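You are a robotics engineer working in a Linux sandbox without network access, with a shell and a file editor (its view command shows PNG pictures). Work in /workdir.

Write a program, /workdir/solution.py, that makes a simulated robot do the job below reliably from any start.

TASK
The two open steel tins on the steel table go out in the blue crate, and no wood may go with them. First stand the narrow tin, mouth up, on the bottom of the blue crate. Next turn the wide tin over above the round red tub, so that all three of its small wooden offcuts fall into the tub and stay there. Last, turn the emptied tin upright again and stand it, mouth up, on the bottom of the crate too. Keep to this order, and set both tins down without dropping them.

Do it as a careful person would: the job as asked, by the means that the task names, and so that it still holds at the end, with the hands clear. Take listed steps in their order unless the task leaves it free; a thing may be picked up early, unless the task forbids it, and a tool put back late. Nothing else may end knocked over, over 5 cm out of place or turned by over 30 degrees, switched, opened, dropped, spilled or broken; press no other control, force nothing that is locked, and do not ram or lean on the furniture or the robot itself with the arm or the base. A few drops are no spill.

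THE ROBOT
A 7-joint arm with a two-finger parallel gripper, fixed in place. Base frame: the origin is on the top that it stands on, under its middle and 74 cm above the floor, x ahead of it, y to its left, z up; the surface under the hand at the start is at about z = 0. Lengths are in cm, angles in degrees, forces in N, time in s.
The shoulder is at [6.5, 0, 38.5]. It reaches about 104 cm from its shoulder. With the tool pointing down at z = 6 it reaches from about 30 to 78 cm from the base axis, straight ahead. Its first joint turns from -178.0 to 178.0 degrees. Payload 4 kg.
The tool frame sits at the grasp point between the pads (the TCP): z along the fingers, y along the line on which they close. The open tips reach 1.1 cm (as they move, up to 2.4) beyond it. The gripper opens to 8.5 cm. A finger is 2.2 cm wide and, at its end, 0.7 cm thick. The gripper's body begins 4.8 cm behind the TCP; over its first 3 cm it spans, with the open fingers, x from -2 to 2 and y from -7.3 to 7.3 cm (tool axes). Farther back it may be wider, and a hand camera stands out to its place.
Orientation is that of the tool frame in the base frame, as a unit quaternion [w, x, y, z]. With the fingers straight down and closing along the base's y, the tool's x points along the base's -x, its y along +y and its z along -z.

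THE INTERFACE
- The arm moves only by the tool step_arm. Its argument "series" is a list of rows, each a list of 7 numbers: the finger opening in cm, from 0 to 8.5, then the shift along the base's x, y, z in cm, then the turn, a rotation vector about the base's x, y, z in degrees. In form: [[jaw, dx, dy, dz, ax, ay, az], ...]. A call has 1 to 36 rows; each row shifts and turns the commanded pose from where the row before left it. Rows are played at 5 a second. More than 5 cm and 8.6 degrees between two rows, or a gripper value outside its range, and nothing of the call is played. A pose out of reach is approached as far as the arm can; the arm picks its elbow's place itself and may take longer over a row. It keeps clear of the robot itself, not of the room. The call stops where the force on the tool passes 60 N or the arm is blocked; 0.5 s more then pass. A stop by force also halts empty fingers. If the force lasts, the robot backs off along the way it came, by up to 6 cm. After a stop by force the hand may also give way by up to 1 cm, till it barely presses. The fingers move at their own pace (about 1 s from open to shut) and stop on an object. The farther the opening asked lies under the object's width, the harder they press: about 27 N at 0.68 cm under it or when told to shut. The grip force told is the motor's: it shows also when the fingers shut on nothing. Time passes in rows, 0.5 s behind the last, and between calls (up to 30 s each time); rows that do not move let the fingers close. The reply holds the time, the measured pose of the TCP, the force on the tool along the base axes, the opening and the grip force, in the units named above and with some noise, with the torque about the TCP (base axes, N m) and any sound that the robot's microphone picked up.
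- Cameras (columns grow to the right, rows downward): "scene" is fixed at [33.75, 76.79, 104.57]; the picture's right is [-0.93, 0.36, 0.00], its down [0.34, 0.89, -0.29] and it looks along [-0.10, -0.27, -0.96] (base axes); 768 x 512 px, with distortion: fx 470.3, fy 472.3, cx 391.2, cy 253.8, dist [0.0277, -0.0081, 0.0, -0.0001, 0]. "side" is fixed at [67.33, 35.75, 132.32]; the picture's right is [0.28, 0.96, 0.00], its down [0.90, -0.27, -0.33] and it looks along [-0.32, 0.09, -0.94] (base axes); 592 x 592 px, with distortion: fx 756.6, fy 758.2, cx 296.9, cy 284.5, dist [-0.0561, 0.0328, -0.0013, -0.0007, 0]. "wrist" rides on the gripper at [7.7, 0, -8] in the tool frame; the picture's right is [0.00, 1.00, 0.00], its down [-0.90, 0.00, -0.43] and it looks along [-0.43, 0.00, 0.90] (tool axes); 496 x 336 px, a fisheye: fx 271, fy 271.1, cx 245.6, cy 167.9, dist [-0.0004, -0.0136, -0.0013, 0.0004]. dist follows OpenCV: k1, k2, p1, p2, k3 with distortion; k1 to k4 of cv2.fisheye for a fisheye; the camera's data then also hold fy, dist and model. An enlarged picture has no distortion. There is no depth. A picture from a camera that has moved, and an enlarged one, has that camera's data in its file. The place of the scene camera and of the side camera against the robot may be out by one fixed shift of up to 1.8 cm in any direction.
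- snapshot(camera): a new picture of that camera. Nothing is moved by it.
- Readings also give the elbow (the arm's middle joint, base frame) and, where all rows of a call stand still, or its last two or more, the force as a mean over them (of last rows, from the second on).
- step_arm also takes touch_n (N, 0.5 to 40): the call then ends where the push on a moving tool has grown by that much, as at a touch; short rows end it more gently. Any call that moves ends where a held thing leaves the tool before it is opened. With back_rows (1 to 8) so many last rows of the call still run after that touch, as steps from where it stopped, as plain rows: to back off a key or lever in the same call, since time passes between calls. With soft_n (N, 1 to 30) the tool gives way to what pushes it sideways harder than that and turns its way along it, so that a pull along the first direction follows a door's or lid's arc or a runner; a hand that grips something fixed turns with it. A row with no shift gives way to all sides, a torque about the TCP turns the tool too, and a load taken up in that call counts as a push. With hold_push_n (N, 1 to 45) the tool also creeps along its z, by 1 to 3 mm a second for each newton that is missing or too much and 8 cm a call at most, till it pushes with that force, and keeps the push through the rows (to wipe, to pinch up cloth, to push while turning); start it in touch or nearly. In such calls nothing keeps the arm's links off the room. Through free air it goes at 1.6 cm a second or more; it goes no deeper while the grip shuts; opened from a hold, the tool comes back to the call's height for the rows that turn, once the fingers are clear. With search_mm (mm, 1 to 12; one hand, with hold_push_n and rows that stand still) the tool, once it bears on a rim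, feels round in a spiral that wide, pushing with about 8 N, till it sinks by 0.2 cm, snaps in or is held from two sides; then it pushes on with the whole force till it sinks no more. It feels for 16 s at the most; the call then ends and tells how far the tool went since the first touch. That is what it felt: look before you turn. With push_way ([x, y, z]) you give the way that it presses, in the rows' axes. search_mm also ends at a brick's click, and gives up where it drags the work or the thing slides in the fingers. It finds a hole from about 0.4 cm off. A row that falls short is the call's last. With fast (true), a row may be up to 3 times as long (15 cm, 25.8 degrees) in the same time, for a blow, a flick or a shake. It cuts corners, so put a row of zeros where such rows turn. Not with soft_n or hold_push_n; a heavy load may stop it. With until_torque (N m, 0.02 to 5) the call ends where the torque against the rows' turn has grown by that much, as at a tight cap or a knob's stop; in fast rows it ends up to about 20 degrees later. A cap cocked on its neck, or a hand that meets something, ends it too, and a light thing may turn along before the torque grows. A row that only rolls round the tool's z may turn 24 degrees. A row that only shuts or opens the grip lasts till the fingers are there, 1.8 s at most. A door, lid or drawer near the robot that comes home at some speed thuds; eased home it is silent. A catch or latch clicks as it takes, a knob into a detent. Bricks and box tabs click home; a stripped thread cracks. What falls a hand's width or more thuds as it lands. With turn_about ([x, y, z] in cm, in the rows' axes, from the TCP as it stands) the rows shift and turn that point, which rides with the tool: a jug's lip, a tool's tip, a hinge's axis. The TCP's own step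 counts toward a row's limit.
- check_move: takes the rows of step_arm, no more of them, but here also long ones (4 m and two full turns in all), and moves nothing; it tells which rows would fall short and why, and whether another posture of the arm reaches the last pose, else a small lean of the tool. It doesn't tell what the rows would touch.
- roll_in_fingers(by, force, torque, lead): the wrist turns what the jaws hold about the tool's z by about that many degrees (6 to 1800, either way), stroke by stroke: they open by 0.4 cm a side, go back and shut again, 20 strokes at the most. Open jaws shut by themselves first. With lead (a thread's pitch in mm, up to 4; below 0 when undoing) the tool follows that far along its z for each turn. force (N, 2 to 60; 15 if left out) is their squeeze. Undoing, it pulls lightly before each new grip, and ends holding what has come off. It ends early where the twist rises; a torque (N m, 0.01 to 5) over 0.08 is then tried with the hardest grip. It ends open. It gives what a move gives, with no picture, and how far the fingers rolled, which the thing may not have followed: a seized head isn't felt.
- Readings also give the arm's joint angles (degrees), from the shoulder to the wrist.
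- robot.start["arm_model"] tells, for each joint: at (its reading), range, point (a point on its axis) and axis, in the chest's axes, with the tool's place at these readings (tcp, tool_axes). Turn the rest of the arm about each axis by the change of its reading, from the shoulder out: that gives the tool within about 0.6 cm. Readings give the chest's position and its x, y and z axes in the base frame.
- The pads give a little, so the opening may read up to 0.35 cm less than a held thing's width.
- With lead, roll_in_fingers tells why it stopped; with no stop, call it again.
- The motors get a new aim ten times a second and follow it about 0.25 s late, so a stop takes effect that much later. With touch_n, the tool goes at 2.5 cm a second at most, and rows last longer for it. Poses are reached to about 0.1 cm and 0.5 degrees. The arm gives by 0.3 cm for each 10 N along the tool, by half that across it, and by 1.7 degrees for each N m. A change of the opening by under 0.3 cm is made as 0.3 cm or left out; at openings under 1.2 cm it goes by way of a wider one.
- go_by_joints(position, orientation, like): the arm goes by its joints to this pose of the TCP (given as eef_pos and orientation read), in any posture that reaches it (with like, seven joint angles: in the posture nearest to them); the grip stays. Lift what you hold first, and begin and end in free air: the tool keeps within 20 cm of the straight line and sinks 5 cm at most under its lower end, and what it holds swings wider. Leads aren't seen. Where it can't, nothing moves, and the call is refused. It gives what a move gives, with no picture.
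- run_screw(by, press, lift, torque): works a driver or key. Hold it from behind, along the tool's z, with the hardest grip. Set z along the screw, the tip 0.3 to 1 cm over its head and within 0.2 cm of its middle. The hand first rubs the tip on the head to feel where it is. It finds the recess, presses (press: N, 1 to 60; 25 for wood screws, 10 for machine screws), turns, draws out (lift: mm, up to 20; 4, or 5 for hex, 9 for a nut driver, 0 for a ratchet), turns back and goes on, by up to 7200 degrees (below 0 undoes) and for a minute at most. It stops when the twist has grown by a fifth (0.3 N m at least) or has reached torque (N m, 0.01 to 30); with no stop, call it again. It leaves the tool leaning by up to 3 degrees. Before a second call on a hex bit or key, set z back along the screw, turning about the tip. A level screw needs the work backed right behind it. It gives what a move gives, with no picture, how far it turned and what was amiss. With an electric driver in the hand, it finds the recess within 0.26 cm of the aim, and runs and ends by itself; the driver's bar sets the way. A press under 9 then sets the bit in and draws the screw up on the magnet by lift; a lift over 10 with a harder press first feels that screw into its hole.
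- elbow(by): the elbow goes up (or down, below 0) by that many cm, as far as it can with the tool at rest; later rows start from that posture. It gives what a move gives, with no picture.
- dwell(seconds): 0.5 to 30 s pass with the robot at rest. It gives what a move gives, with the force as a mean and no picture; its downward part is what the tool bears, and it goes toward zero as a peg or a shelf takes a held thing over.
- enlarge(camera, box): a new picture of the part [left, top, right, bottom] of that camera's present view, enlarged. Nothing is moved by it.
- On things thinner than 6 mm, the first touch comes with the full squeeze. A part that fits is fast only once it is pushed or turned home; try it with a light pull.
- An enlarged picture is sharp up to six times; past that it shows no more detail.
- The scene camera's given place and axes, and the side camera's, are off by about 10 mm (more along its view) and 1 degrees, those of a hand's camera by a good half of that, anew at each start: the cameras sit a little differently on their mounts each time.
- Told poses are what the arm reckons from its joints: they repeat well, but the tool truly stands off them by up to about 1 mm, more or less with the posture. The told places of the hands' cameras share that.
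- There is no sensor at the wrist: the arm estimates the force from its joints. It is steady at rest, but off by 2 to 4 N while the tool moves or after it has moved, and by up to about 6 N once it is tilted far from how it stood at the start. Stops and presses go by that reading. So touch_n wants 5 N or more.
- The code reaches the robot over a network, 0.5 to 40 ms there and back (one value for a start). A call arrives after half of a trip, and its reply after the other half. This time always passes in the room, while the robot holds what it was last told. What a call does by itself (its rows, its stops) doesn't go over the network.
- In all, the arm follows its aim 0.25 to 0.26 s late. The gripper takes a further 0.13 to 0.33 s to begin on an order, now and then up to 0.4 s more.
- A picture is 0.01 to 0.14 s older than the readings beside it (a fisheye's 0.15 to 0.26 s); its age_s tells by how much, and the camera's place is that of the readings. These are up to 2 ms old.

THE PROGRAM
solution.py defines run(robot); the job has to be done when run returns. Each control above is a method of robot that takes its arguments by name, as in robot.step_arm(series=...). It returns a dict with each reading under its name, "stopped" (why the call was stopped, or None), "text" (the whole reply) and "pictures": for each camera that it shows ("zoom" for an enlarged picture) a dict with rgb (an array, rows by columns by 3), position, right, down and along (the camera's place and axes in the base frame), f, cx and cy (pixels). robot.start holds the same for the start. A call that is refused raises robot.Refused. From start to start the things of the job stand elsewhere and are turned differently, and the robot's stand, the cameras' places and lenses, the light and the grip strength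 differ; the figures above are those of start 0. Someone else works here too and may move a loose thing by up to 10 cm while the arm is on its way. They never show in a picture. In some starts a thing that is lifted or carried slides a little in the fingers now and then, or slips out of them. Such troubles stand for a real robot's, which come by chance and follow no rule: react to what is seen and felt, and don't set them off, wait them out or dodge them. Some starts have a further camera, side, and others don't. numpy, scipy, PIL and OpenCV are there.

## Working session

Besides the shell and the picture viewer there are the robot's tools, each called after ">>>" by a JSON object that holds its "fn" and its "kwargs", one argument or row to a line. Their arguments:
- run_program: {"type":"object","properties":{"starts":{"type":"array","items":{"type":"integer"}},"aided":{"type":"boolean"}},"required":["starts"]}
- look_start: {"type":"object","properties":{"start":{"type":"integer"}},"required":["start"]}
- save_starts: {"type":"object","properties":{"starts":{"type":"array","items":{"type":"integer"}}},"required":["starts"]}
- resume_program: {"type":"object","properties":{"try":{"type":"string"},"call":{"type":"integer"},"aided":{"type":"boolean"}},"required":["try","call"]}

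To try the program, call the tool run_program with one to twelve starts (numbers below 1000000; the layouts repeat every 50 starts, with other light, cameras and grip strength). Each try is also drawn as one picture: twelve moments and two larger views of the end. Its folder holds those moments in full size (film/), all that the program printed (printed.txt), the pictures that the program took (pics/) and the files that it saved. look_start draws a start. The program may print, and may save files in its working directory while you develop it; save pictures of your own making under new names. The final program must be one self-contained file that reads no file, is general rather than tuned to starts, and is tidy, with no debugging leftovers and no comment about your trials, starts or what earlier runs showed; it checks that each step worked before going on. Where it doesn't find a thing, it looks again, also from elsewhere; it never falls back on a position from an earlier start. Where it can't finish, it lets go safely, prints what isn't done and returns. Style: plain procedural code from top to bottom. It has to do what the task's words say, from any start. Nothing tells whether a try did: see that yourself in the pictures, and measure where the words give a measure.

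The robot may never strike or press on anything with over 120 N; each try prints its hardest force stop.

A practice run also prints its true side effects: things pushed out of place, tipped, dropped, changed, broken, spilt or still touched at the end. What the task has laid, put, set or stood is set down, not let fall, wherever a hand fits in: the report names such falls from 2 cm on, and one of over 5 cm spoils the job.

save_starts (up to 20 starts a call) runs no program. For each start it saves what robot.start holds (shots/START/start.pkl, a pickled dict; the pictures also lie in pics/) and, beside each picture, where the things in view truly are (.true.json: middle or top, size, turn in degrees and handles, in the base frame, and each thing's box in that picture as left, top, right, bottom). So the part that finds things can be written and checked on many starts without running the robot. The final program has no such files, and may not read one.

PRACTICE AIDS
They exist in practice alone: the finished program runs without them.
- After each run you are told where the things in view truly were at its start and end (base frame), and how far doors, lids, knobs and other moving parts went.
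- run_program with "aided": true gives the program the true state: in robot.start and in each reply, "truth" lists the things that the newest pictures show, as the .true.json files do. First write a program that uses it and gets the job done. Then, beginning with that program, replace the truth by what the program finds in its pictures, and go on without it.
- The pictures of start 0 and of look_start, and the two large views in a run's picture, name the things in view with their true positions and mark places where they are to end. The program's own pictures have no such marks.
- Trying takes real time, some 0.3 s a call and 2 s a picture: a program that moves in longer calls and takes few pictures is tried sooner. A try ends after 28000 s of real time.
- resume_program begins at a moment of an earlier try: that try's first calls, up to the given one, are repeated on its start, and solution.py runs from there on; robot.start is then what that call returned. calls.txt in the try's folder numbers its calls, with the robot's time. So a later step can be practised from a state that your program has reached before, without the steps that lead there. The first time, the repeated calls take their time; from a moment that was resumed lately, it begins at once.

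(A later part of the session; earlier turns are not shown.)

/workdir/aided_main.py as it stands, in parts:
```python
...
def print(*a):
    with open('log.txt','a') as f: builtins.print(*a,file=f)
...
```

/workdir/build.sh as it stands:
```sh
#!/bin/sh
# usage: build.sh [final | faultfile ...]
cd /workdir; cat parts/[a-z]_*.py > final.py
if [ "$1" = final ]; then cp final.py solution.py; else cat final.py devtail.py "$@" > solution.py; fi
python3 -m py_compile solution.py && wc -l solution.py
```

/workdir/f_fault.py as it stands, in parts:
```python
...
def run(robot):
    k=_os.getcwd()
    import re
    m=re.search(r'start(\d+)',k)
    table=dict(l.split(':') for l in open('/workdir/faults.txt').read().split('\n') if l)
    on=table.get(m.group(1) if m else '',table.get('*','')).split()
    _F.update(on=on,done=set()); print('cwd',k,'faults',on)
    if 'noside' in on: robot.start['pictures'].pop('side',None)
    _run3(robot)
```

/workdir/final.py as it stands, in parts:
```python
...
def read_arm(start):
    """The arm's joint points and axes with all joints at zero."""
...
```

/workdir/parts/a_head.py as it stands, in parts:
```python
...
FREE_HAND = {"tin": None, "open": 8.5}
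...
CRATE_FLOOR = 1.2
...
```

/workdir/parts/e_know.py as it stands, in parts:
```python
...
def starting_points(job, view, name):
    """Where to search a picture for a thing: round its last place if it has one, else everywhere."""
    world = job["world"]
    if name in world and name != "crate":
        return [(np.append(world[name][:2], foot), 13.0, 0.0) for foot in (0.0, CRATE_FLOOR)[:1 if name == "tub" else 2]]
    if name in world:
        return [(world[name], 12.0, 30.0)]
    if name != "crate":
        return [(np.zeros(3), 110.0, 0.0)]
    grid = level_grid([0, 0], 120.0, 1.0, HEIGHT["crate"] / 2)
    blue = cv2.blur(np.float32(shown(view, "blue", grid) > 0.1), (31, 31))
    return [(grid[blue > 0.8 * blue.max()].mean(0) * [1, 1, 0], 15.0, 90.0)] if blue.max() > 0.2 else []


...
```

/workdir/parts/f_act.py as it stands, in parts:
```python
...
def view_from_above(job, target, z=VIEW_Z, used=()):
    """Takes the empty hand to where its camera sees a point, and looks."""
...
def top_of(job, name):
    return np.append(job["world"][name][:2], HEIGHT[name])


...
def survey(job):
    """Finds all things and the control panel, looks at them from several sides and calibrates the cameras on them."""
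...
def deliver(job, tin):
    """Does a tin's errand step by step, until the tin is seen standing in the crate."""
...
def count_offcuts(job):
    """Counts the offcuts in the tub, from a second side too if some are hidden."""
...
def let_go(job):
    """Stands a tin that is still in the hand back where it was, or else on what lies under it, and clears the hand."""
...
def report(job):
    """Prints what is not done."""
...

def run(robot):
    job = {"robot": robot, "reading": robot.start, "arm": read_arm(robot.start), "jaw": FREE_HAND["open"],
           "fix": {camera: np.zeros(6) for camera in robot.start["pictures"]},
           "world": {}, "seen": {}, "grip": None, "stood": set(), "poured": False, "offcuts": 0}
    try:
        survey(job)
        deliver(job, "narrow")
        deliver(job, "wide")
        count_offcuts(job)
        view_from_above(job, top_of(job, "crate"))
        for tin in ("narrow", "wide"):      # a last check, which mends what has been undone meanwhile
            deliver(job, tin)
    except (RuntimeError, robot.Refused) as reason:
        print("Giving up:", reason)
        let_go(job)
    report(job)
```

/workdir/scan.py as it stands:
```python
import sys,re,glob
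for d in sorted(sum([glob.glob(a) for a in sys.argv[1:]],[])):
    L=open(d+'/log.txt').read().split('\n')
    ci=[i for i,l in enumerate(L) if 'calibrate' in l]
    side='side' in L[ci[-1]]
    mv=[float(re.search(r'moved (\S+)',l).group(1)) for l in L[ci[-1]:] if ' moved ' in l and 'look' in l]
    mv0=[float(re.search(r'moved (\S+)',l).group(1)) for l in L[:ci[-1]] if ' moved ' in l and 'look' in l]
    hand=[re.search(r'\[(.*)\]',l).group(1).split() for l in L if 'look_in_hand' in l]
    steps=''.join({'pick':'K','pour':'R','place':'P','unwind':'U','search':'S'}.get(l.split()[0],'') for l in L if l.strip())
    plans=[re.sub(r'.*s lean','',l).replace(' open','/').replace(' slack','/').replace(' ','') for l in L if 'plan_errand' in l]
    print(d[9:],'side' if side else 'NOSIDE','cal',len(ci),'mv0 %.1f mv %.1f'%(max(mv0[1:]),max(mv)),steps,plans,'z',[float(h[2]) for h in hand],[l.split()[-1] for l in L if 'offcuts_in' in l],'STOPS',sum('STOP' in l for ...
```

```bash
cd /workdir && for k in 109 111 112 114 116; do echo == $k; sed -n '/FAULT/,+9p' runs/019_start$k/log.txt | cut -c1-190; done
```

```text
== 109
  !!!! FAULT slip5_narrow
  >64 step_ t74 n6 [84.4 38.4 11.8] [28 75  4 38 -4 32 -1] F [ 2 -1  0] o 6.84  
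  >65 step_ t76 n4 [84.4 38.4 11.7] [28 75  4 38 -4 32 -1] F [ 1  2 -1] o 8.52  
  >66 step_ t78 n5 [84.4 38.4 11.7] [28 75  4 38 -4 32 -1] F [ 1  1 -1] o 0.0  
  >67 step_ t81 n3 [84.4 38.4 11.7] [28 75  4 38 -4 32 -1] F [ 1  1 -1] o 8.52  
 find narrow
  >68 step_ t83 n7 [84.4 38.4 30. ] [27 65  5 26 -4 54 -2] F [ 2 -1  3] o 8.52  
  look 0.6s moved 0.6 | cr sc 1.00/1.0 [44.0, 41.7, -0.5] | tu si 0.87/1.0 [52.6, 0.5, 0.0] | na wr 0.86/1.0 [84.4, 39.0, 0.0] | wi sc 0.72/1.0 [46.7, 18.7, 0.0]
 pick narrow
  >73 elbow t85 n0 [84.4 38.4 30.1] [27 65  5 26 -4 54 -2] F [ 1 -1  2] o 8.52  
  !!!! FAULT slip5_wide
  >125 step_ t152 n6 [43.7 14.9 12.4] [-35  83 -74  92  41  70  91] F [-1 -2  0] o 0.72  
  >126 step_ t154 n4 [43.7 14.9 12.4] [-35  83 -74  92  41  70  91] F [-1 -2  0] o 3.32  
  >127 step_ t157 n5 [43.7 14.9 12.4] [-35  83 -74  92  41  70  91] F [-1 -2  0] o 0.0  
  >128 step_ t159 n3 [43.7 14.9 12.4] [-35  83 -74  92  41  70  91] F [-1 -2  0] o 3.28  
 find wide
  >129 step_ t161 n6 [43.7 14.9 30.1] [-36  68 -86  87  28  83  86] F [ 0 -2 -1] o 3.28  
  look 0.8s moved 5.2 | cr sc 1.00/1.0 [44.0, 41.7, -0.5] | tu si 0.87/0.6 [52.6, 0.5, 0.0] | na wr 0.82/1.0 [55.7, 45.0, 1.2] | wi wr 0.64/0.4 [42.3, 16.0, 0.0]
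 pick wide
  >134 elbow t166 n0 [43.7 14.9 30. ] [ -4  38  -6  88 -26  83 140] F [ 1 -1  0] o 3.28  
== 111
  !!!! FAULT late2_narrow
  >52 step_ t60 n1 [66.8 19.6 12.8] [ 10  53   2  84 -42  34  85] F [-2 -1  0] o 8.51  
  >53 step_ t63 n15 [66.9 19.6  9.7] [  9  56   1  84 -43  31  88] F [-1  0  2] o 8.51 STOP stopped in row 10: the force on the tool changed by as much as was asked; the commanded po 
 find narrow
  >54 step_ t65 n7 [66.8 19.5 30. ] [ 14  39  11  76 -34  54  70] F [-1  0 -1] o 8.51  
  look 0.7s moved 2.1 | cr si 1.00/1.0 [44.0, 41.8, -0.3] | tu wr 0.59/0.5 [48.8, 5.6, 0.0] | na wr 0.78/1.0 [65.0, 20.6, 0.0] | wi wr 0.70/1.0 [86.4, 20.3, 0.0]
 pick narrow
  >59 elbow t68 n0 [66.8 19.6 30. ] [ 14  39  11  77 -34  54  70] F [-1  0  0] o 8.51  
  plan_errand 0.2s lean 25 open 8.5 slack 2.3
  >60 step_ t69 n2 [65.1 20.6 30. ] [ 16  37  10  80 -33  52  70] F [ 0  0 -1] o 8.51  
  !!!! FAULT late2_wide
  >109 step_ t128 n1 [84.3 13.6 13.4] [ 24  64  14  67  27  17 -57] F [-2  0  0] o 3.26  
  >110 step_ t131 n15 [84.4 13.6  9.9] [ 24  67  17  67  26  13 -58] F [-2 -1  1] o 3.26 STOP stopped in row 12: the force on the tool changed by as much as was asked; the commanded po 
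 find wide
  >111 step_ t133 n7 [84.2 13.6 29.9] [ 19  50   6  62  23  34 -44] F [-2  0 -1] o 3.26  
  look 0.6s moved 2.2 | cr sc 0.99/1.0 [44.0, 41.8, -0.3] | tu si 0.57/0.4 [49.0, 6.0, 0.0] | na sc 0.74/1.0 [53.8, 37.1, 1.2] | wi sc 0.78/1.0 [86.4, 20.3, 0.0]
 pick wide
  >116 elbow t136 n0 [84.2 13.6 29.9] [ 20  50   6  63  24  34 -44] F [-2  0  0] o 3.26  
  plan_errand 1.4s lean 40 open 3.3 slack 2.1
  >117 step_ t139 n6 [83.1 16.8 30. ] [ 30  61  18  40  21  61 -68] F [-2 -1  1] o 3.26  
== 112
  !!!! FAULT late4_narrow
  >44 step_ t60 n2 [77.3 37.2 12.8] [ 17  73 -18  37   1  51  40] F [1 0 1] o 8.52  
  >45 step_ t64 n15 [77.4 37.2  6.8] [ 17  78 -18  36   1  46  41] F [ 2 -2  1] o 8.52  
  >46 step_ t66 n3 [77.2 37.1  7. ] [ 17  79 -18  36   1  48  41] F [ 2 -1  3] o 0.92 STOP stopped in row 1: the held thing left the tool; the commanded pose is now the measured one 
  >47 step_ t68 n3 [77.2 37.2  7. ] [ 17  78 -18  37   1  46  42] F [ 2 -1  1] o 8.48  
 find narrow
  >48 step_ t70 n8 [77.2 37.2 30. ] [ 19  67 -17  20   1  74  37] F [ 2 -2  0] o 8.48  
  look 0.6s moved 3.5 | cr sc 1.00/1.0 [40.3, 32.3, 80.4] | na wr 0.81/1.0 [74.0, 38.3, 0.0] | wi wr 0.60/0.6 [89.3, 25.2, 0.0]
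 pick narrow
  >52 elbow t73 n0 [77.3 37.2 30. ] [ 19  67 -17  20   1  74  37] F [ 2 -2  0] o 8.48  
  !!!! FAULT late4_wide
  >95 step_ t131 n2 [88.2 25.4 13.4] [  9  75   0  38 -39  41  63] F [ 3 -1  0] o 3.28  
  >96 step_ t135 n15 [88.2 25.4  7.4] [  8  81  -2  36 -40  38  66] F [ 3 -1  1] o 3.28  
  >97 step_ t136 n3 [88.2 25.4  7.4] [  9  81  -1  36 -40  38  66] F [ 3 -1  0] o 0.0  
  >98 step_ t138 n3 [88.2 25.4  7.4] [  9  81  -1  36 -40  38  66] F [ 3 -1  1] o 3.28  
 find wide
  >99 step_ t140 n8 [88.1 25.4 30.1] [ 10  66   4  28 -33  58  50] F [ 2 -1  1] o 3.28  
  look 0.4s moved 3.8 | cr sc 1.00/1.0 [40.3, 32.3, 80.4] | tu sc 0.51/0.5 [82.1, 0.7, 0.0] | na sc 0.65/1.0 [37.2, 42.9, 1.2] | wi sc 0.75/0.9 [89.4, 25.4, 0.0]
 pick wide
  >103 elbow t143 n0 [88.2 25.4 30.1] [ 10  66   4  28 -33  58  50] F [ 2 -1  2] o 3.28  
== 114
  !!!! FAULT wall_narrow
  >64 step_ t76 n4 [80.2 17.4 30. ] [ 16  64  -1  22   7  82 -28] F [-1  1 -2] o 6.84  
  set_down
   >65 step_ t80 n20 [80.2 17.5 23.8] [ 16  64   0  32   7  71 -29] F [ 0 -1 -1] o 6.84 STOP stopped in row 17: the force on the tool changed by as much as was asked; the commanded po 
  >66 step_ t81 n3 [80.1 17.5 29.9] [ 16  63   0  22   7  81 -28] F [-1  0 -2] o 6.84  
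 place
  >67 step_ t83 n5 [80.  17.5 30. ] [12 61 -6 28  6 76 -3] F [-1  0 -3] o 6.84  
  look 0.6s moved 10.0 | cr sc 1.00/0.6 [76.0, 31.6, 42.7] | tu sc 0.83/1.0 [49.7, 47.8, 0.0] | wi sc 0.80/1.0 [46.0, -1.4, 0.0]
  look_in_hand 0.1s [ 0.04 -0.06  2.36] wood False
 place
  !!!! FAULT wall_wide
  >136 step_ t170 n3 [77.2 45.  30. ] [ 15  61 -38  48  28  39   8] F [ 1 -1 -1] o 0.72  
  set_down
   >137 step_ t173 n19 [77.4 45.  24.5] [ 15  65 -36  50  27  34   8] F [ 0 -1  0] o 0.72 STOP stopped in row 16: the force on the tool changed by as much as was asked; the commanded po 
  >138 step_ t175 n2 [77.5 44.9 30. ] [ 15  61 -37  47  26  40   9] F [ 0  0 -2] o 0.72  
 place
  >139 step_ t177 n4 [76.3 43.1 30. ] [  9  64 -47  46  24  45  27] F [ 0  0 -1] o 0.72  
  look 0.5s moved 8.0 | cr si 0.95/0.8 [75.5, 31.9, 43.0] | tu sc 0.81/1.0 [49.7, 47.8, 0.0] | na si 0.78/1.0 [73.5, 24.7, 1.2]
  look_in_hand 0.1s [ 0.5   4.3  -0.07] wood False
 place
== 116
  !!!! FAULT slip8_narrow
  >44 step_ t64 n9 [56.1 -6.4 14.8] [ 18  43  27 103 -11  29 -50] F [ 0 -1 -3] o 6.92  
  >45 step_ t66 n4 [56.  -6.5 14.8] [ 18  43  27 104 -11  29 -50] F [ 1  0 -1] o 8.52  
  >46 step_ t68 n5 [56.1 -6.5 14.8] [ 18  43  27 104 -11  29 -50] F [0 0 0] o 0.0  
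  >47 step_ t71 n3 [56.1 -6.5 14.8] [ 18  43  27 104 -11  29 -50] F [ 0 -1  0] o 8.52  
 find narrow
  >48 step_ t72 n6 [56.1 -6.5 30.1] [ 23  29  34  94  -4  52 -52] F [ 0  0 -2] o 8.52  
  look 0.5s moved 1.2 | cr sc 1.00/1.0 [82.1, 26.8, 41.9] | tu sc 0.85/1.0 [54.3, 42.1, 0.0] | na wr 0.82/1.0 [55.3, -5.5, 0.0] | wi wr 0.68/0.7 [45.6, 17.9, 0.0]
 pick narrow
  >52 elbow t75 n0 [56.1 -6.5 30.1] [ 15  28  22  94   3  52 -58] F [ 0  0 -2] o 8.52  
  !!!! FAULT slip8_wide
  >97 step_ t139 n9 [41.2 16.  15.4] [  78   50   37  113   16   38 -122] F [-1  0 -5] o 0.72  
  >98 step_ t141 n4 [41.1 16.  15.4] [  78   50   37  113   16   38 -122] F [-1  0 -4] o 3.32  
  >99 step_ t143 n5 [41.1 16.  15.4] [  78   50   37  113   16   38 -122] F [-1  0 -4] o 0.0  
  >100 step_ t145 n3 [41.1 16.  15.4] [  78   50   37  113   16   38 -122] F [-1  0 -4] o 3.28  
 find wide
  >101 step_ t146 n5 [41.2 15.9 30. ] [  82   32   43  108   21   58 -115] F [ 0 -1 -2] o 3.28  
  look 0.5s moved 6.1 | cr sc 1.00/1.0 [82.1, 26.8, 41.9] | tu sc 0.85/1.0 [54.3, 42.1, 0.0] | na wr 0.76/1.0 [79.5, 20.0, 1.2] | wi wr 0.72/0.5 [42.1, 12.8, 0.0]
 pick wide
  >105 elbow t149 n0 [41.2 15.9 30. ] [  68   28   22  108   31   63 -126] F [ 0 -1 -1] o 3.28  
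```

```bash
cd /workdir && python3 - <<'EOF'
p='parts/e_know.py'; s=open(p).read()
old='''    if name != "crate":
        return [(np.zeros(3), 110.0, 0.0)]
'''
new='''    if name != "crate":
        on_its_bottom = [(np.append(world["crate"][:2], CRATE_FLOOR), 22.0, 0.0)] if "crate" in world and name != "tub" else []
        return [(np.zeros(3), 110.0, 0.0)] + on_its_bottom
'''
assert old in s; open(p,'w').write(s.replace(old,new))
p='parts/f_act.py'; s=open(p).read()
old=s[s.index('def run(robot):'):]
new='''def do_job(job):
    """The whole job, in its order; steps that are done already are only checked."""
    survey(job)
    deliver(job, "narrow")
    deliver(job, "wide")
    count_offcuts(job)
    view_from_above(job, top_of(job, "crate"))
    for tin in ("narrow", "wide"):      # a last check, which mends what has been undone meanwhile
        deliver(job, tin)


def run(robot):
    job = {"robot": robot, "reading": robot.start, "arm": read_arm(robot.start), "jaw": FREE_HAND["open"],
           "fix": {camera: np.zeros(6) for camera in robot.start["pictures"]},
           "world": {}, "seen": {}, "grip": None, "stood": set(), "poured": False, "offcuts": 0}
    for _ in range(2):
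        try:
            do_job(job)
            break
        except (RuntimeError, robot.Refused) as reason:
            print("Breaking off:", reason)
            let_go(job)
    report(job)
'''
open(p,'w').write(s.replace(old,new))
EOF
cat > faults.txt <<'EOF'
113:late9_narrow late9_wide
165:giveup
109:noside
169:noside
219:noside
225:noside
226:noside
181:noside
185:noside
*:
EOF
sed -i "s/; print('cwd',k,'faults',on)//" f_fault.py; ./build.sh f_fault.py
```

```text
1284 solution.py
```

>>> {"fn": "run_program", "kwargs": {
  "starts": [113,165,109,169,219,225,226,181,185,180,174,178]
}}

```text
start 113: the program ran to its end; ended at 282 s after 218 calls; force stops 0; side effects: none; picture: runs/020_start113/film.png
truly, at the start (base frame, cm): screw tin middle [84.9, 23.3, 4.5], turned 124.0 degrees; good crate top [44.0, 42.0, 1.2], turned 0.0 degrees; offcut tin middle [55.5, 19.3, 3.8], turned 8.0 degrees; red kit tub middle [70.5, -2.3, 2.5], turned -98.0 degrees; beech offcut middle [55.3, 17.2, 1.1], turned 8.0 degrees; beech offcut middle [55.5, 19.3, 1.1], turned 8.0 degrees; beech offcut middle [55.7, 21.4, 1.1], turned 8.0 degrees; blue crate middle [44.0, 42.0, 8.5], turned 0.0 degrees
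truly, at the end (base frame, cm): screw tin middle [34.1, 47.1, 5.7], turned -116.0 degrees; good crate top [44.0, 42.1, 1.2], turned 0.0 degrees; offcut tin middle [49.8, 47.9, 5.0], turned -6.0 degrees; red kit tub middle [70.4, -2.5, 2.5], turned -99.0 degrees; beech offcut middle [69.1, -6.0, 2.4], turned -117.0 degrees; beech offcut middle [71.2, -4.5, 1.3], turned 170.0 degrees; beech offcut middle [69.0, -0.6, 1.1], turned -91.0 degrees; blue crate middle [44.0, 42.1, 8.5], turned 0.0 degrees; short beech rail middle [16.1, 31.8, 0.9], turned 88.0 degrees
truly, parts that move: lane A step key slides from 0 (shut) to 5 (open) mm: -0 at the start, -0 to -0 on the way, -0 at the end; lane B step key slides from 0 (shut) to 5 (open) mm: -0 at the start, -0 to -0 on the way, -0 at the end; main switch turns from 0 (shut) to 90 (open) degrees: 90 at the start, 90 to 90 on the way, 90 at the end; lane C step key slides from 0 (shut) to 5 (open) mm: -0 at the start, -0 to -0 on the way, -0 at the end; mode switch turns from 0 (shut) to 60 (open) degrees: 0 at the start, 0 to 0 on the way, 0 at the end; lane D step key slides from 0 (shut) to 5 (open) mm: -0 at the start, -0 to -0 on the way, -0 at the end; reset key slides from 0 (shut) to 5 (open) mm: -0 at the start, -0 to -0 on the way, -0 at the end; walking beam slides from 0 (shut) to 67 (open) mm: 0 at the start, 0 to 0 on the way, 0 at the end
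Done.

start 165: the program ran to its end; ended at 278 s after 206 calls; force stops 0; side effects: none; picture: runs/020_start165/film.png
truly, at the start (base frame, cm): screw tin middle [78.8, 51.2, 4.5], turned -61.0 degrees; good crate top [35.9, 27.5, 1.2], turned -87.0 degrees; offcut tin middle [84.7, 16.1, 3.8], turned 35.0 degrees; red kit tub middle [45.2, -3.1, 2.5], turned -94.0 degrees; beech offcut middle [85.5, 14.1, 1.1], turned 36.0 degrees; beech offcut middle [84.7, 16.1, 1.1], turned 36.0 degrees; beech offcut middle [83.9, 18.1, 1.1], turned 36.0 degrees; blue crate middle [35.9, 27.5, 8.5], turned -87.0 degrees; short beech rail middle [11.1, 31.8, 0.9], turned 88.0 degrees; short beech rail middle [2.9, 30.9, 0.9], turned 90.0 degrees
truly, at the end (base frame, cm): screw tin middle [31.9, 38.8, 5.7], turned -1.0 degrees; good crate top [35.9, 27.5, 1.2], turned -87.0 degrees; offcut tin middle [32.0, 27.6, 5.0], turned -165.0 degrees; red kit tub middle [44.7, -3.6, 2.5], turned -95.0 degrees; beech offcut middle [44.0, -1.6, 1.3], turned 111.0 degrees; beech offcut middle [46.3, -3.1, 2.4], turned 170.0 degrees; beech offcut middle [43.5, -5.7, 1.3], turned -118.0 degrees; blue crate middle [35.9, 27.5, 8.5], turned -87.0 degrees; short beech rail middle [11.1, 31.8, 0.9], turned 88.0 degrees
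truly, parts that move: lane A step key slides from 0 (shut) to 5 (open) mm: -0 at the start, -0 to -0 on the way, -0 at the end; lane B step key slides from 0 (shut) to 5 (open) mm: -0 at the start, -0 to -0 on the way, -0 at the end; main switch turns from 0 (shut) to 90 (open) degrees: 90 at the start, 90 to 90 on the way, 90 at the end; lane C step key slides from 0 (shut) to 5 (open) mm: -0 at the start, -0 to -0 on the way, -0 at the end; mode switch turns from 0 (shut) to 60 (open) degrees: 0 at the start, 0 to 0 on the way, 0 at the end; lane D step key slides from 0 (shut) to 5 (open) mm: -0 at the start, -0 to -0 on the way, -0 at the end; reset key slides from 0 (shut) to 5 (open) mm: -0 at the start, -0 to -0 on the way, -0 at the end; walking beam slides from 0 (shut) to 67 (open) mm: 0 at the start, 0 to 0 on the way, 0 at the end
Breaking off: injected
Done.

start 109: the program ran to its end; ended at 179 s after 126 calls; force stops 0; side effects: none; picture: runs/020_start109/film.png
truly, at the start (base frame, cm): screw tin middle [84.4, 38.5, 4.5], turned 131.0 degrees; good crate top [44.0, 42.0, 1.2], turned 0.0 degrees; offcut tin middle [46.8, 18.7, 3.8], turned 10.0 degrees; red kit tub middle [52.6, 0.6, 2.5], turned -93.0 degrees; beech offcut middle [46.7, 16.5, 1.1], turned 10.0 degrees; beech offcut middle [46.8, 18.7, 1.1], turned 10.0 degrees; beech offcut middle [46.9, 20.9, 1.1], turned 10.0 degrees; blue crate middle [44.0, 42.0, 8.5], turned 0.0 degrees
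truly, at the end (base frame, cm): screw tin middle [32.5, 45.2, 5.7], turned -98.0 degrees; good crate top [44.0, 42.0, 1.2], turned 0.0 degrees; offcut tin middle [47.0, 47.2, 5.0], turned 18.0 degrees; red kit tub middle [52.5, 0.2, 2.5], turned -93.0 degrees; beech offcut middle [51.5, -2.7, 2.4], turned 14.0 degrees; beech offcut middle [50.4, -0.7, 1.1], turned -130.0 degrees; beech offcut middle [54.2, -0.7, 1.3], turned 67.0 degrees; blue crate middle [44.0, 42.0, 8.5], turned 0.0 degrees; short beech rail middle [16.1, 31.8, 0.9], turned 88.0 degrees
truly, parts that move: lane A step key slides from 0 (shut) to 5 (open) mm: -0 at the start, -0 to -0 on the way, -0 at the end; main switch turns from 0 (shut) to 90 (open) degrees: 90 at the start, 90 to 90 on the way, 90 at the end; lane B step key slides from 0 (shut) to 5 (open) mm: -0 at the start, -0 to -0 on the way, -0 at the end; lane C step key slides from 0 (shut) to 5 (open) mm: -0 at the start, -0 to -0 on the way, -0 at the end; mode switch turns from 0 (shut) to 60 (open) degrees: 0 at the start, 0 to 0 on the way, 0 at the end; lane D step key slides from 0 (shut) to 5 (open) mm: -0 at the start, -0 to -0 on the way, -0 at the end; reset key slides from 0 (shut) to 5 (open) mm: -0 at the start, -0 to -0 on the way, -0 at the end; side conveyor step key slides from 0 (shut) to 5 (open) mm: -0 at the start, -0 to -0 on the way, -0 at the end
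Done.

start 169: the program ran to its end; ended at 197 s after 139 calls; force stops 0; side effects: none; picture: runs/020_start169/film.png
truly, at the start (base frame, cm): screw tin middle [67.8, 38.6, 4.5], turned 87.0 degrees; good crate top [42.0, 26.1, 1.2], turned -75.0 degrees; offcut tin middle [71.7, 28.2, 3.8], turned 84.0 degrees; red kit tub middle [74.1, -1.9, 2.5], turned 96.0 degrees; beech offcut middle [73.7, 27.5, 1.1], turned 84.0 degrees; beech offcut middle [71.7, 28.2, 1.1], turned 84.0 degrees; beech offcut middle [69.7, 28.9, 1.1], turned 84.0 degrees
truly, at the end (base frame, cm): screw tin middle [43.1, 34.8, 5.7], turned 87.0 degrees; good crate top [42.0, 26.1, 1.2], turned -75.0 degrees; offcut tin middle [47.9, 24.7, 5.0], turned 60.0 degrees; red kit tub middle [73.8, -2.3, 2.5], turned 96.0 degrees; beech offcut middle [75.6, -4.9, 1.1], turned -140.0 degrees; beech offcut middle [70.3, -2.6, 2.3], turned -177.0 degrees; beech offcut middle [73.2, -3.1, 1.3], turned -117.0 degrees; blue crate middle [42.0, 26.1, 8.5], turned -75.0 degrees; short beech rail middle [16.1, 31.8, 0.9], turned 88.0 degrees
truly, parts that move: lane A step key slides from 0 (shut) to 5 (open) mm: -0 at the start, -0 to -0 on the way, -0 at the end; main switch turns from 0 (shut) to 90 (open) degrees: 90 at the start, 90 to 90 on the way, 90 at the end; lane B step key slides from 0 (shut) to 5 (open) mm: -0 at the start, -0 to -0 on the way, -0 at the end
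Done.

start 219: the program ran to its end; ended at 183 s after 124 calls; force stops 0; side effects: none; picture: runs/020_start219/film.png
truly, at the start (base frame, cm): screw tin middle [67.8, 38.6, 4.5], turned 87.0 degrees; good crate top [42.0, 26.1, 1.2], turned -75.0 degrees; offcut tin middle [71.7, 28.2, 3.8], turned 84.0 degrees; red kit tub middle [74.1, -1.9, 2.5], turned 96.0 degrees; beech offcut middle [73.7, 27.5, 1.1], turned 84.0 degrees; beech offcut middle [71.7, 28.2, 1.1], turned 84.0 degrees; beech offcut middle [69.7, 28.9, 1.1], turned 84.0 degrees
truly, at the end (base frame, cm): screw tin middle [42.3, 34.6, 5.7], turned 88.0 degrees; good crate top [42.0, 26.1, 1.2], turned -75.0 degrees; offcut tin middle [46.0, 24.0, 5.0], turned 109.0 degrees; red kit tub middle [74.0, -2.1, 2.5], turned 96.0 degrees; beech offcut middle [71.6, -4.0, 1.3], turned 136.0 degrees; beech offcut middle [77.1, -3.9, 1.3], turned -120.0 degrees; beech offcut middle [72.0, -1.0, 1.3], turned 112.0 degrees; blue crate middle [42.0, 26.1, 8.5], turned -75.0 degrees; short beech rail middle [16.1, 31.8, 0.9], turned 88.0 degrees
truly, parts that move: lane A step key slides from 0 (shut) to 5 (open) mm: -0 at the start, -0 to -0 on the way, -0 at the end; main switch turns from 0 (shut) to 90 (open) degrees: 90 at the start, 90 to 90 on the way, 90 at the end; lane B step key slides from 0 (shut) to 5 (open) mm: -0 at the start, -0 to -0 on the way, -0 at the end
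Done.

start 225: the program ran to its end; ended at 188 s after 127 calls; force stops 0; side effects: none; picture: runs/020_start225/film.png
truly, at the start (base frame, cm): screw tin middle [77.8, 33.3, 4.5], turned 169.0 degrees; good crate top [47.4, 31.3, 1.2], turned 90.0 degrees; offcut tin middle [83.7, 21.5, 3.8], turned -104.0 degrees; red kit tub middle [58.9, 2.6, 2.5], turned 98.0 degrees; beech offcut middle [81.8, 22.5, 1.1], turned -104.0 degrees; beech offcut middle [83.7, 21.5, 1.1], turned -104.0 degrees; beech offcut middle [85.6, 20.5, 1.1], turned -104.0 degrees; short beech rail middle [16.1, 31.8, 0.9], turned 88.0 degrees; blue crate middle [47.4, 31.3, 8.5], turned 90.0 degrees; short beech rail middle [7.9, 30.9, 0.9], turned 90.0 degrees
truly, at the end (base frame, cm): screw tin middle [42.0, 21.3, 5.7], turned 25.0 degrees; good crate top [47.4, 31.3, 1.2], turned 90.0 degrees; offcut tin middle [47.6, 39.6, 5.0], turned -81.0 degrees; red kit tub middle [58.7, 2.6, 2.5], turned 97.0 degrees; beech offcut middle [56.7, 3.9, 1.1], turned -59.0 degrees; beech offcut middle [60.2, 3.1, 1.1], turned -80.0 degrees; beech offcut middle [57.8, 6.0, 2.4], turned -70.0 degrees; blue crate middle [47.4, 31.3, 8.5], turned 90.0 degrees; short beech rail middle [16.1, 31.8, 0.9], turned 88.0 degrees
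truly, parts that move: lane A step key slides from 0 (shut) to 5 (open) mm: -0 at the start, -0 to -0 on the way, -0 at the end; main switch turns from 0 (shut) to 90 (open) degrees: 90 at the start, 90 to 90 on the way, 90 at the end; lane B step key slides from 0 (shut) to 5 (open) mm: -0 at the start, -0 to -0 on the way, -0 at the end; lane C step key slides from 0 (shut) to 5 (open) mm: -0 at the start, -0 to -0 on the way, -0 at the end; mode switch turns from 0 (shut) to 60 (open) degrees: 0 at the start, 0 to 0 on the way, 0 at the end; lane D step key slides from 0 (shut) to 5 (open) mm: -0 at the start, -0 to -0 on the way, -0 at the end
Done.

start 226: the program ran to its end; ended at 202 s after 139 calls; force stops 0; side effects: none; picture: runs/020_start226/film.png
truly, at the start (base frame, cm): screw tin middle [84.5, 21.3, 4.5], turned -47.0 degrees; good crate top [46.1, 30.0, 1.2], turned 78.0 degrees; offcut tin middle [72.2, 26.4, 3.8], turned 84.0 degrees; red kit tub middle [80.1, 5.3, 2.5], turned 178.0 degrees; beech offcut middle [74.2, 25.7, 1.1], turned 84.0 degrees; beech offcut middle [72.2, 26.4, 1.1], turned 84.0 degrees; beech offcut middle [70.2, 27.1, 1.1], turned 84.0 degrees; blue crate middle [46.1, 30.0, 8.5], turned 78.0 degrees
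truly, at the end (base frame, cm): screw tin middle [43.6, 40.0, 5.7], turned 62.0 degrees; good crate top [46.1, 30.0, 1.2], turned 78.0 degrees; offcut tin middle [50.4, 30.0, 5.0], turned 83.0 degrees; red kit tub middle [80.1, 5.3, 2.5], turned 178.0 degrees; beech offcut middle [79.5, 4.0, 1.1], turned -27.0 degrees; beech offcut middle [79.7, 7.1, 1.8], turned -146.0 degrees; beech offcut middle [82.8, 4.6, 1.1], turned 106.0 degrees; blue crate middle [46.1, 30.0, 8.5], turned 78.0 degrees
truly, parts that move: lane A step key slides from 0 (shut) to 5 (open) mm: -0 at the start, -0 to -0 on the way, -0 at the end; lane B step key slides from 0 (shut) to 5 (open) mm: -0 at the start, -0 to -0 on the way, -0 at the end; main switch turns from 0 (shut) to 90 (open) degrees: 90 at the start, 90 to 90 on the way, 90 at the end; lane C step key slides from 0 (shut) to 5 (open) mm: -0 at the start, -0 to -0 on the way, -0 at the end; lane D step key slides from 0 (shut) to 5 (open) mm: -0 at the start, -0 to -0 on the way, -0 at the end; mode switch turns from 0 (shut) to 60 (open) degrees: 0 at the start, 0 to 0 on the way, 0 at the end
Done.

start 181: the program ran to its end; ended at 208 s after 139 calls; force stops 0; side effects: none; picture: runs/020_start181/film.png
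truly, at the start (base frame, cm): screw tin middle [70.0, -0.7, 4.5], turned -74.0 degrees; good crate top [83.4, 24.1, 1.2], turned -135.0 degrees; offcut tin middle [59.6, 38.0, 3.8], turned 142.0 degrees; red kit tub middle [29.5, 30.5, 2.5], turned 167.0 degrees; beech offcut middle [61.3, 39.3, 1.1], turned 142.0 degrees; beech offcut middle [59.6, 38.0, 1.1], turned 142.0 degrees; beech offcut middle [57.9, 36.7, 1.1], turned 142.0 degrees; lane A step key middle [37.8, -10.2, 9.5], slid to -0.0 (shut 0.0, open 0.5); main switch middle [42.8, -18.7, 10.0], turned to 90.0 degrees (shut 0.0, open 90.0); lane B step key middle [32.9, -15.2, 9.5], slid to -0.0 (shut 0.0, open 0.5); lane C step key middle [27.9, -20.1, 9.5], slid to -0.0 (shut 0.0, open 0.5); mode switch middle [32.0, -28.5, 9.9], turned to 0.0 degrees (shut 0.0, open 60.0); lane D step key middle [23.0, -25.1, 9.5], slid to -0.0 (shut 0.0, open 0.5)
truly, at the end (base frame, cm): screw tin middle [81.9, 16.3, 5.7], turned -74.0 degrees; good crate top [83.4, 24.1, 1.2], turned -135.0 degrees; offcut tin middle [92.2, 27.7, 5.0], turned 90.0 degrees; red kit tub middle [29.7, 30.4, 2.5], turned 167.0 degrees; beech offcut middle [28.5, 28.2, 1.1], turned -99.0 degrees; beech offcut middle [32.2, 30.0, 1.3], turned 136.0 degrees; beech offcut middle [29.1, 32.5, 1.3], turned 24.0 degrees; blue crate middle [83.4, 24.1, 8.5], turned -135.0 degrees
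truly, parts that move: lane A step key slides from 0 (shut) to 5 (open) mm: -0 at the start, -0 to -0 on the way, -0 at the end; main switch turns from 0 (shut) to 90 (open) degrees: 90 at the start, 90 to 90 on the way, 90 at the end; lane B step key slides from 0 (shut) to 5 (open) mm: -0 at the start, -0 to -0 on the way, -0 at the end; lane C step key slides from 0 (shut) to 5 (open) mm: -0 at the start, -0 to -0 on the way, -0 at the end; mode switch turns from 0 (shut) to 60 (open) degrees: 0 at the start, 0 to 0 on the way, 0 at the end; lane D step key slides from 0 (shut) to 5 (open) mm: -0 at the start, -0 to -0 on the way, -0 at the end; beam lift slides from 0 (shut) to 61 (open) mm: -0 at the start, -0 to -0 on the way, -0 at the end; walking beam slides from 0 (shut) to 67 (open) mm: 0 at the start, 0 to 0 on the way, 0 at the end
Done.

start 185: the program ran to its end; ended at 201 s after 135 calls; force stops 0; side effects: none; picture: runs/020_start185/film.png
truly, at the start (base frame, cm): screw tin middle [77.2, 29.1, 4.5], turned 95.0 degrees; good crate top [44.3, 34.9, 1.2], turned 85.0 degrees; offcut tin middle [85.3, 16.6, 3.8], turned -25.0 degrees; red kit tub middle [51.7, 2.7, 2.5], turned 162.0 degrees; beech offcut middle [84.0, 14.9, 1.1], turned -25.0 degrees; beech offcut middle [85.3, 16.6, 1.1], turned -25.0 degrees; beech offcut middle [86.6, 18.3, 1.1], turned -25.0 degrees
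truly, at the end (base frame, cm): screw tin middle [40.2, 44.7, 5.7], turned 166.0 degrees; good crate top [44.3, 34.9, 1.2], turned 85.0 degrees; offcut tin middle [44.3, 34.4, 5.0], turned 59.0 degrees; red kit tub middle [51.3, 2.4, 2.5], turned 161.0 degrees; beech offcut middle [48.0, 0.7, 2.4], turned -150.0 degrees; beech offcut middle [48.9, 3.4, 1.3], turned 118.0 degrees; beech offcut middle [51.0, -0.3, 1.3], turned -46.0 degrees; blue crate middle [44.3, 34.9, 8.5], turned 85.0 degrees; short beech rail middle [16.1, 31.8, 0.9], turned 88.0 degrees
truly, parts that move: lane A step key slides from 0 (shut) to 5 (open) mm: -0 at the start, -0 to -0 on the way, -0 at the end; main switch turns from 0 (shut) to 90 (open) degrees: 90 at the start, 90 to 90 on the way, 90 at the end; lane B step key slides from 0 (shut) to 5 (open) mm: -0 at the start, -0 to -0 on the way, -0 at the end; lane C step key slides from 0 (shut) to 5 (open) mm: -0 at the start, -0 to -0 on the way, -0 at the end; mode switch turns from 0 (shut) to 60 (open) degrees: 0 at the start, 0 to 0 on the way, 0 at the end; lane D step key slides from 0 (shut) to 5 (open) mm: -0 at the start, -0 to -0 on the way, -0 at the end; walking beam slides from 0 (shut) to 67 (open) mm: 0 at the start, 0 to 0 on the way, 0 at the end; beam lift slides from 0 (shut) to 61 (open) mm: -0 at the start, -0 to -0 on the way, -0 at the end
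Not done: only 2 of the 3 offcuts were seen in the tub.

start 180: the program ran to its end; ended at 200 s after 150 calls; force stops 0; side effects: none; picture: runs/020_start180/film.png
truly, at the start (base frame, cm): screw tin middle [88.7, 27.3, 4.5], turned -157.0 degrees; good crate top [44.0, 42.0, 1.2], turned 0.0 degrees; offcut tin middle [74.2, 24.5, 3.8], turned -158.0 degrees; red kit tub middle [76.9, -5.4, 2.5], turned 41.0 degrees; beech offcut middle [73.9, 26.6, 1.1], turned -158.0 degrees; beech offcut middle [74.2, 24.5, 1.1], turned -158.0 degrees; beech offcut middle [74.5, 22.4, 1.1], turned -158.0 degrees; blue crate middle [44.0, 42.0, 8.5], turned 0.0 degrees; short beech rail middle [16.1, 31.8, 0.9], turned 88.0 degrees; short beech rail middle [7.9, 30.9, 0.9], turned 90.0 degrees
truly, at the end (base frame, cm): screw tin middle [32.2, 45.2, 5.7], turned -25.0 degrees; good crate top [44.0, 42.0, 1.2], turned 0.0 degrees; offcut tin middle [48.2, 47.2, 5.0], turned -149.0 degrees; red kit tub middle [76.5, -5.8, 2.5], turned 41.0 degrees; beech offcut middle [75.4, -3.6, 1.1], turned -149.0 degrees; beech offcut middle [79.4, -4.8, 1.1], turned -68.0 degrees; beech offcut middle [73.4, -7.1, 1.3], turned -66.0 degrees; blue crate middle [44.0, 42.0, 8.5], turned 0.0 degrees; short beech rail middle [16.1, 31.8, 0.9], turned 88.0 degrees
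truly, parts that move: lane A step key slides from 0 (shut) to 5 (open) mm: -0 at the start, -0 to -0 on the way, -0 at the end; lane B step key slides from 0 (shut) to 5 (open) mm: -0 at the start, -0 to -0 on the way, -0 at the end; main switch turns from 0 (shut) to 90 (open) degrees: 90 at the start, 90 to 90 on the way, 90 at the end; lane C step key slides from 0 (shut) to 5 (open) mm: -0 at the start, -0 to -0 on the way, -0 at the end; mode switch turns from 0 (shut) to 60 (open) degrees: 0 at the start, 0 to 0 on the way, 0 at the end; lane D step key slides from 0 (shut) to 5 (open) mm: -0 at the start, -0 to -0 on the way, -0 at the end; reset key slides from 0 (shut) to 5 (open) mm: -0 at the start, -0 to -0 on the way, -0 at the end; side conveyor step key slides from 0 (shut) to 5 (open) mm: -0 at the start, -0 to -0 on the way, -0 at the end
Done.

start 174: the program ran to its end; ended at 188 s after 145 calls; force stops 0; side effects: none; picture: runs/020_start174/film.png
truly, at the start (base frame, cm): screw tin middle [55.1, 52.6, 4.5], turned 33.0 degrees; good crate top [14.0, 42.0, 1.2], turned 0.0 degrees; offcut tin middle [59.2, 21.2, 3.8], turned -5.0 degrees; red kit tub middle [45.9, -2.9, 2.5], turned 105.0 degrees; beech offcut middle [58.5, 19.1, 1.1], turned -4.0 degrees; beech offcut middle [59.2, 21.2, 1.1], turned -4.0 degrees; beech offcut middle [59.9, 23.3, 1.1], turned -4.0 degrees; blue crate middle [14.0, 42.0, 8.5], turned 0.0 degrees
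truly, at the end (base frame, cm): screw tin middle [24.1, 38.7, 5.7], turned -2.0 degrees; good crate top [14.0, 42.0, 1.2], turned 0.0 degrees; offcut tin middle [5.5, 40.8, 5.0], turned 106.0 degrees; red kit tub middle [45.9, -2.9, 2.5], turned 105.0 degrees; beech offcut middle [42.8, -3.2, 1.3], turned 81.0 degrees; beech offcut middle [45.0, -4.2, 1.3], turned 81.0 degrees; beech offcut middle [48.2, -4.4, 1.1], turned 89.0 degrees; blue crate middle [14.0, 42.0, 8.5], turned 0.0 degrees
truly, parts that move: lane A step key slides from 0 (shut) to 5 (open) mm: -0 at the start, -0 to -0 on the way, -0 at the end; lane B step key slides from 0 (shut) to 5 (open) mm: -0 at the start, -0 to -0 on the way, -0 at the end; main switch turns from 0 (shut) to 90 (open) degrees: 90 at the start, 90 to 90 on the way, 90 at the end; lane C step key slides from 0 (shut) to 5 (open) mm: -0 at the start, -0 to -0 on the way, -0 at the end; mode switch turns from 0 (shut) to 60 (open) degrees: 0 at the start, 0 to 0 on the way, 0 at the end; lane D step key slides from 0 (shut) to 5 (open) mm: -0 at the start, -0 to -0 on the way, -0 at the end; reset key slides from 0 (shut) to 5 (open) mm: -0 at the start, -0 to -0 on the way, -0 at the end; side conveyor step key slides from 0 (shut) to 5 (open) mm: -0 at the start, -0 to -0 on the way, -0 at the end
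Done.

start 178: the program ran to its end; ended at 205 s after 146 calls; force stops 0; side effects: none; picture: runs/020_start178/film.png
truly, at the start (base frame, cm): screw tin middle [69.2, 47.2, 4.5], turned -164.0 degrees; good crate top [24.7, 39.2, 1.2], turned 170.0 degrees; offcut tin middle [61.4, 14.8, 3.8], turned 160.0 degrees; red kit tub middle [39.4, 1.7, 2.5], turned 71.0 degrees; beech offcut middle [62.6, 16.6, 1.1], turned 160.0 degrees; beech offcut middle [61.4, 14.8, 1.1], turned 160.0 degrees; beech offcut middle [60.2, 13.0, 1.1], turned 160.0 degrees
truly, at the end (base frame, cm): screw tin middle [12.8, 38.2, 5.7], turned -8.0 degrees; good crate top [24.7, 39.2, 1.2], turned 170.0 degrees; offcut tin middle [25.4, 43.2, 5.0], turned -82.0 degrees; red kit tub middle [39.4, 1.3, 2.5], turned 71.0 degrees; beech offcut middle [39.2, 3.5, 1.1], turned -116.0 degrees; beech offcut middle [36.8, -0.7, 1.1], turned -49.0 degrees; beech offcut middle [41.4, -1.1, 1.3], turned 28.0 degrees; blue crate middle [24.7, 39.2, 8.5], turned 170.0 degrees
truly, parts that move: lane A step key slides from 0 (shut) to 5 (open) mm: -0 at the start, -0 to -0 on the way, -0 at the end; lane B step key slides from 0 (shut) to 5 (open) mm: -0 at the start, -0 to -0 on the way, -0 at the end; main switch turns from 0 (shut) to 90 (open) degrees: 90 at the start, 90 to 90 on the way, 90 at the end; lane C step key slides from 0 (shut) to 5 (open) mm: -0 at the start, -0 to -0 on the way, -0 at the end; mode switch turns from 0 (shut) to 60 (open) degrees: 0 at the start, 0 to 0 on the way, 0 at the end; lane D step key slides from 0 (shut) to 5 (open) mm: -0 at the start, -0 to -0 on the way, -0 at the end; reset key slides from 0 (shut) to 5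 (open) mm: -0 at the start, -0 to -0 on the way, -0 at the end; side conveyor step key slides from 0 (shut) to 5 (open) mm: -0 at the start, -0 to -0 on the way, -0 at the end
Done.
```

```bash
cd /workdir && python3 scan.py 'runs/020_*' | cut -c1-150; for d in runs/020_*; do grep note_panel $d/log.txt | tail -1; done; sed -n '/count_offcuts/,$p' runs/020_start185/log.txt | cut -c1-170; cat tubt.py
```

```text
start109 NOSIDE cal 1 mv0 3.6 mv 0.5 SKPKRP ['35/8.5/3.0', '40/3.3/2.1'] z [2.15, 2.22, -0.42, -0.31, -0.31, -0.15] ['3'] STOPS 2
start113 side cal 1 mv0 3.9 mv 9.2 SUKKPKRRRKRP ['25/8.5/2.5', '25/8.5/2.6', '40/3.3/2.1', '40/3.3/2.1'] z [2.28, 2.42, 0.02, -3.86, -7.0, -0.23, -0.2
start165 side cal 2 mv0 3.2 mv 0.9 SKPKSKRP ['45/8.5/3.0', '28/3.3/1.4', '46/3.3/2.1'] z [2.13, 2.11, -0.03, -0.46, -0.52, -0.52, -0.66] ['3'] STOPS 3
start169 NOSIDE cal 1 mv0 3.1 mv 0.3 SUUKPKRP ['15/8.5/2.9', '40/3.3/2.1'] z [2.4, 2.39, -0.16, -0.29, -0.28, -0.24, -0.29] ['3'] STOPS 2
start174 side cal 1 mv0 2.7 mv 0.3 SKPKRP ['15/8.5/2.6', '40/3.3/2.1'] z [2.26, 2.32, -0.13, -0.12, -0.13, -0.25] ['3'] STOPS 2
start178 side cal 1 mv0 3.5 mv 0.4 SKPKRP ['35/8.5/2.6', '40/3.3/1.4'] z [2.25, 2.28, -0.22, -0.09, -0.19, 0.02] ['3'] STOPS 2
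start180 side cal 1 mv0 4.3 mv 0.3 SKPKRP ['35/8.5/2.8', '40/3.3/2.1'] z [2.26, 2.38, -0.17, -0.15, -0.06, -0.03] ['3'] STOPS 2
start181 NOSIDE cal 1 mv0 3.3 mv 0.4 SKPKRP ['25/8.5/2.4', '40/3.3/2.1'] z [2.57, 2.72, 0.22, 0.03, -0.05, 0.19] ['3'] STOPS 2
start185 NOSIDE cal 1 mv0 2.7 mv 0.4 SUKPKRP ['25/8.5/3.0', '40/3.3/2.0'] z [2.44, 2.51, -0.37, -0.19, -0.36, -0.26] ['2', '2'] STOPS 2
start219 NOSIDE cal 1 mv0 2.4 mv 0.4 SUUKPKRP ['15/8.5/3.0', '34/3.3/2.1'] z [2.5, 2.44, 0.17, 0.16, 0.18, 0.15] ['3'] STOPS 2
start225 NOSIDE cal 1 mv0 3.6 mv 0.4 SKPKRP ['25/8.5/2.5', '34/3.3/1.8'] z [2.36, 2.41, -0.04, 0.06, -0.07, -0.07] ['3'] STOPS 2
start226 NOSIDE cal 1 mv0 3.0 mv 0.6 SUUKPKRP ['25/8.5/3.0', '40/3.3/2.1'] z [2.33, 2.38, -0.18, -0.23, -0.25, -0.23, -0.1] ['3'] STOPS 2
  note_panel 0.4s (np.True_, array([100.47,  33.84,  -0.17]))
  note_panel 0.3s (np.True_, array([100.46,  34.02,   0.06]))
  note_panel 0.3s (np.True_, array([95.44, 33.81,  0.36]))
  note_panel 0.3s (np.True_, array([100.64,  34.14,   0.28]))
  note_panel 0.3s (np.True_, array([70.66, 34.04,  0.5 ]))
  note_panel 0.3s (np.True_, array([80.47, 34.09, -0.17]))
  note_panel 0.3s (np.True_, array([100.5 ,  33.96,   0.35]))
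  note_panel 0.4s (np.True_, array([  37.66,  -10.52, -134.65]))
  note_panel 0.3s (np.True_, array([100.49,  34.08,   0.35]))
  note_panel 0.2s (np.True_, array([100.94,  34.  ,  -0.07]))
  note_panel 0.3s (np.True_, array([100.28,  34.2 ,  -0.  ]))
  note_panel 0.3s (np.True_, array([100.98,  34.26,   0.2 ]))
 count_offcuts
  find tub
   look 0.5s moved 0.1 | cr sc 1.00/0.8 [44.3, 34.5, 85.8] | tu sc 0.83/1.0 [51.8, 2.7, 0.0] | na wr 0.80/1.0 [40.1, 44.7, 1.2] | wi wr 0.48/0.5 [44.5, 34.3, 1.2]
  >114 step_ t182 n14 [47.3 -0.5 20. ] [-41  34 -45 120  34  26  10] F [0 0 1] o 8.51  
  look 0.5s moved 0.4 | cr sc 1.00/1.0 [44.3, 34.5, 85.8] | tu wr 0.91/1.0 [51.4, 2.4, 0.0] | na sc 0.73/1.0 [40.1, 44.7, 1.2] | wi sc 0.60/1.0 [44.5, 34.3, 1.2]
  offcuts_in_tub 0.0s 2
  find tub
   >118 step_ t185 n4 [47.3 -0.4 30. ] [-53  26 -61 112  22  44  19] F [-1  0  1] o 8.51  
   look 0.5s moved 0.3 | cr sc 1.00/1.0 [44.3, 34.5, 85.8] | tu wr 0.88/1.0 [51.4, 2.5, 0.0] | na sc 0.70/1.0 [40.1, 44.7, 1.2] | wi wr 0.71/1.0 [44.3, 34.6, 1.2]
  >122 step_ t191 n21 [50.8  7.8 20.1] [  16   36   -5   99   23   51 -120] F [-1  0  1] o 8.51  
  look 0.4s moved 0.1 | cr sc 0.99/0.8 [44.3, 34.5, 85.8] | tu wr 0.90/1.0 [51.3, 2.4, 0.0] | na sc 0.73/1.0 [40.1, 44.7, 1.2] | wi sc 0.58/1.0 [44.3, 34.6, 1.2]
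  offcuts_in_tub 0.0s 2
 >126 step_ t197 n17 [39.9 37.7 33. ] [  44   33  -22   81   28   73 -108] F [ 0 -1  1] o 8.51  
 look 0.6s moved 0.3 | cr sc 1.00/0.8 [44.3, 34.5, 85.8] | tu sc 0.83/1.0 [51.3, 2.4, 0.0] | na wr 0.75/1.0 [40.2, 44.6, 1.2] | wi wr 0.65/1.0 [44.4, 34.3, 1.2]
 find narrow
  look 0.5s moved 0.0 | cr sc 1.00/0.8 [44.3, 34.5, 85.8] | tu sc 0.83/1.0 [51.3, 2.4, 0.0] | na wr 0.79/1.0 [40.2, 44.6, 1.2] | wi wr 0.67/1.0 [44.4, 34.3, 1.2]
 find wide
  look 0.5s moved 0.0 | cr sc 1.00/0.8 [44.3, 34.5, 85.8] | tu sc 0.83/1.0 [51.3, 2.4, 0.0] | na wr 0.78/1.0 [40.2, 44.6, 1.2] | wi wr 0.67/1.0 [44.4, 34.3, 1.2]
from evalsee import *
import glob
for d in sorted(glob.glob('runs/014_*')):
    for _,s,job in shots([d]):
        job['world']=s['world']
        if s['poured'] and s['camera']=='wrist' and not s['grip'] and np.linalg.norm(s['world']['tub']-s['picture']['position'])<40:
            v=make_view(job,s['camera'],s['picture'])
            S=candidates(v,'tub',s['world']['tub'],3)
            if not S or S[0]['seen']<.8: continue
            pose=S[0]['pose']
            grid=level_grid(pose,5.2,0.1,2.0)
            pale=(shown(v,'red',grid)<0.12)&(np.linalg.norm((grid-pose)[...,:2],axis=-1)<5.2)
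            print(d,cv2.connectedComponentsWithStats(np.uint8(pale))[2][1:,4]*.01)
```

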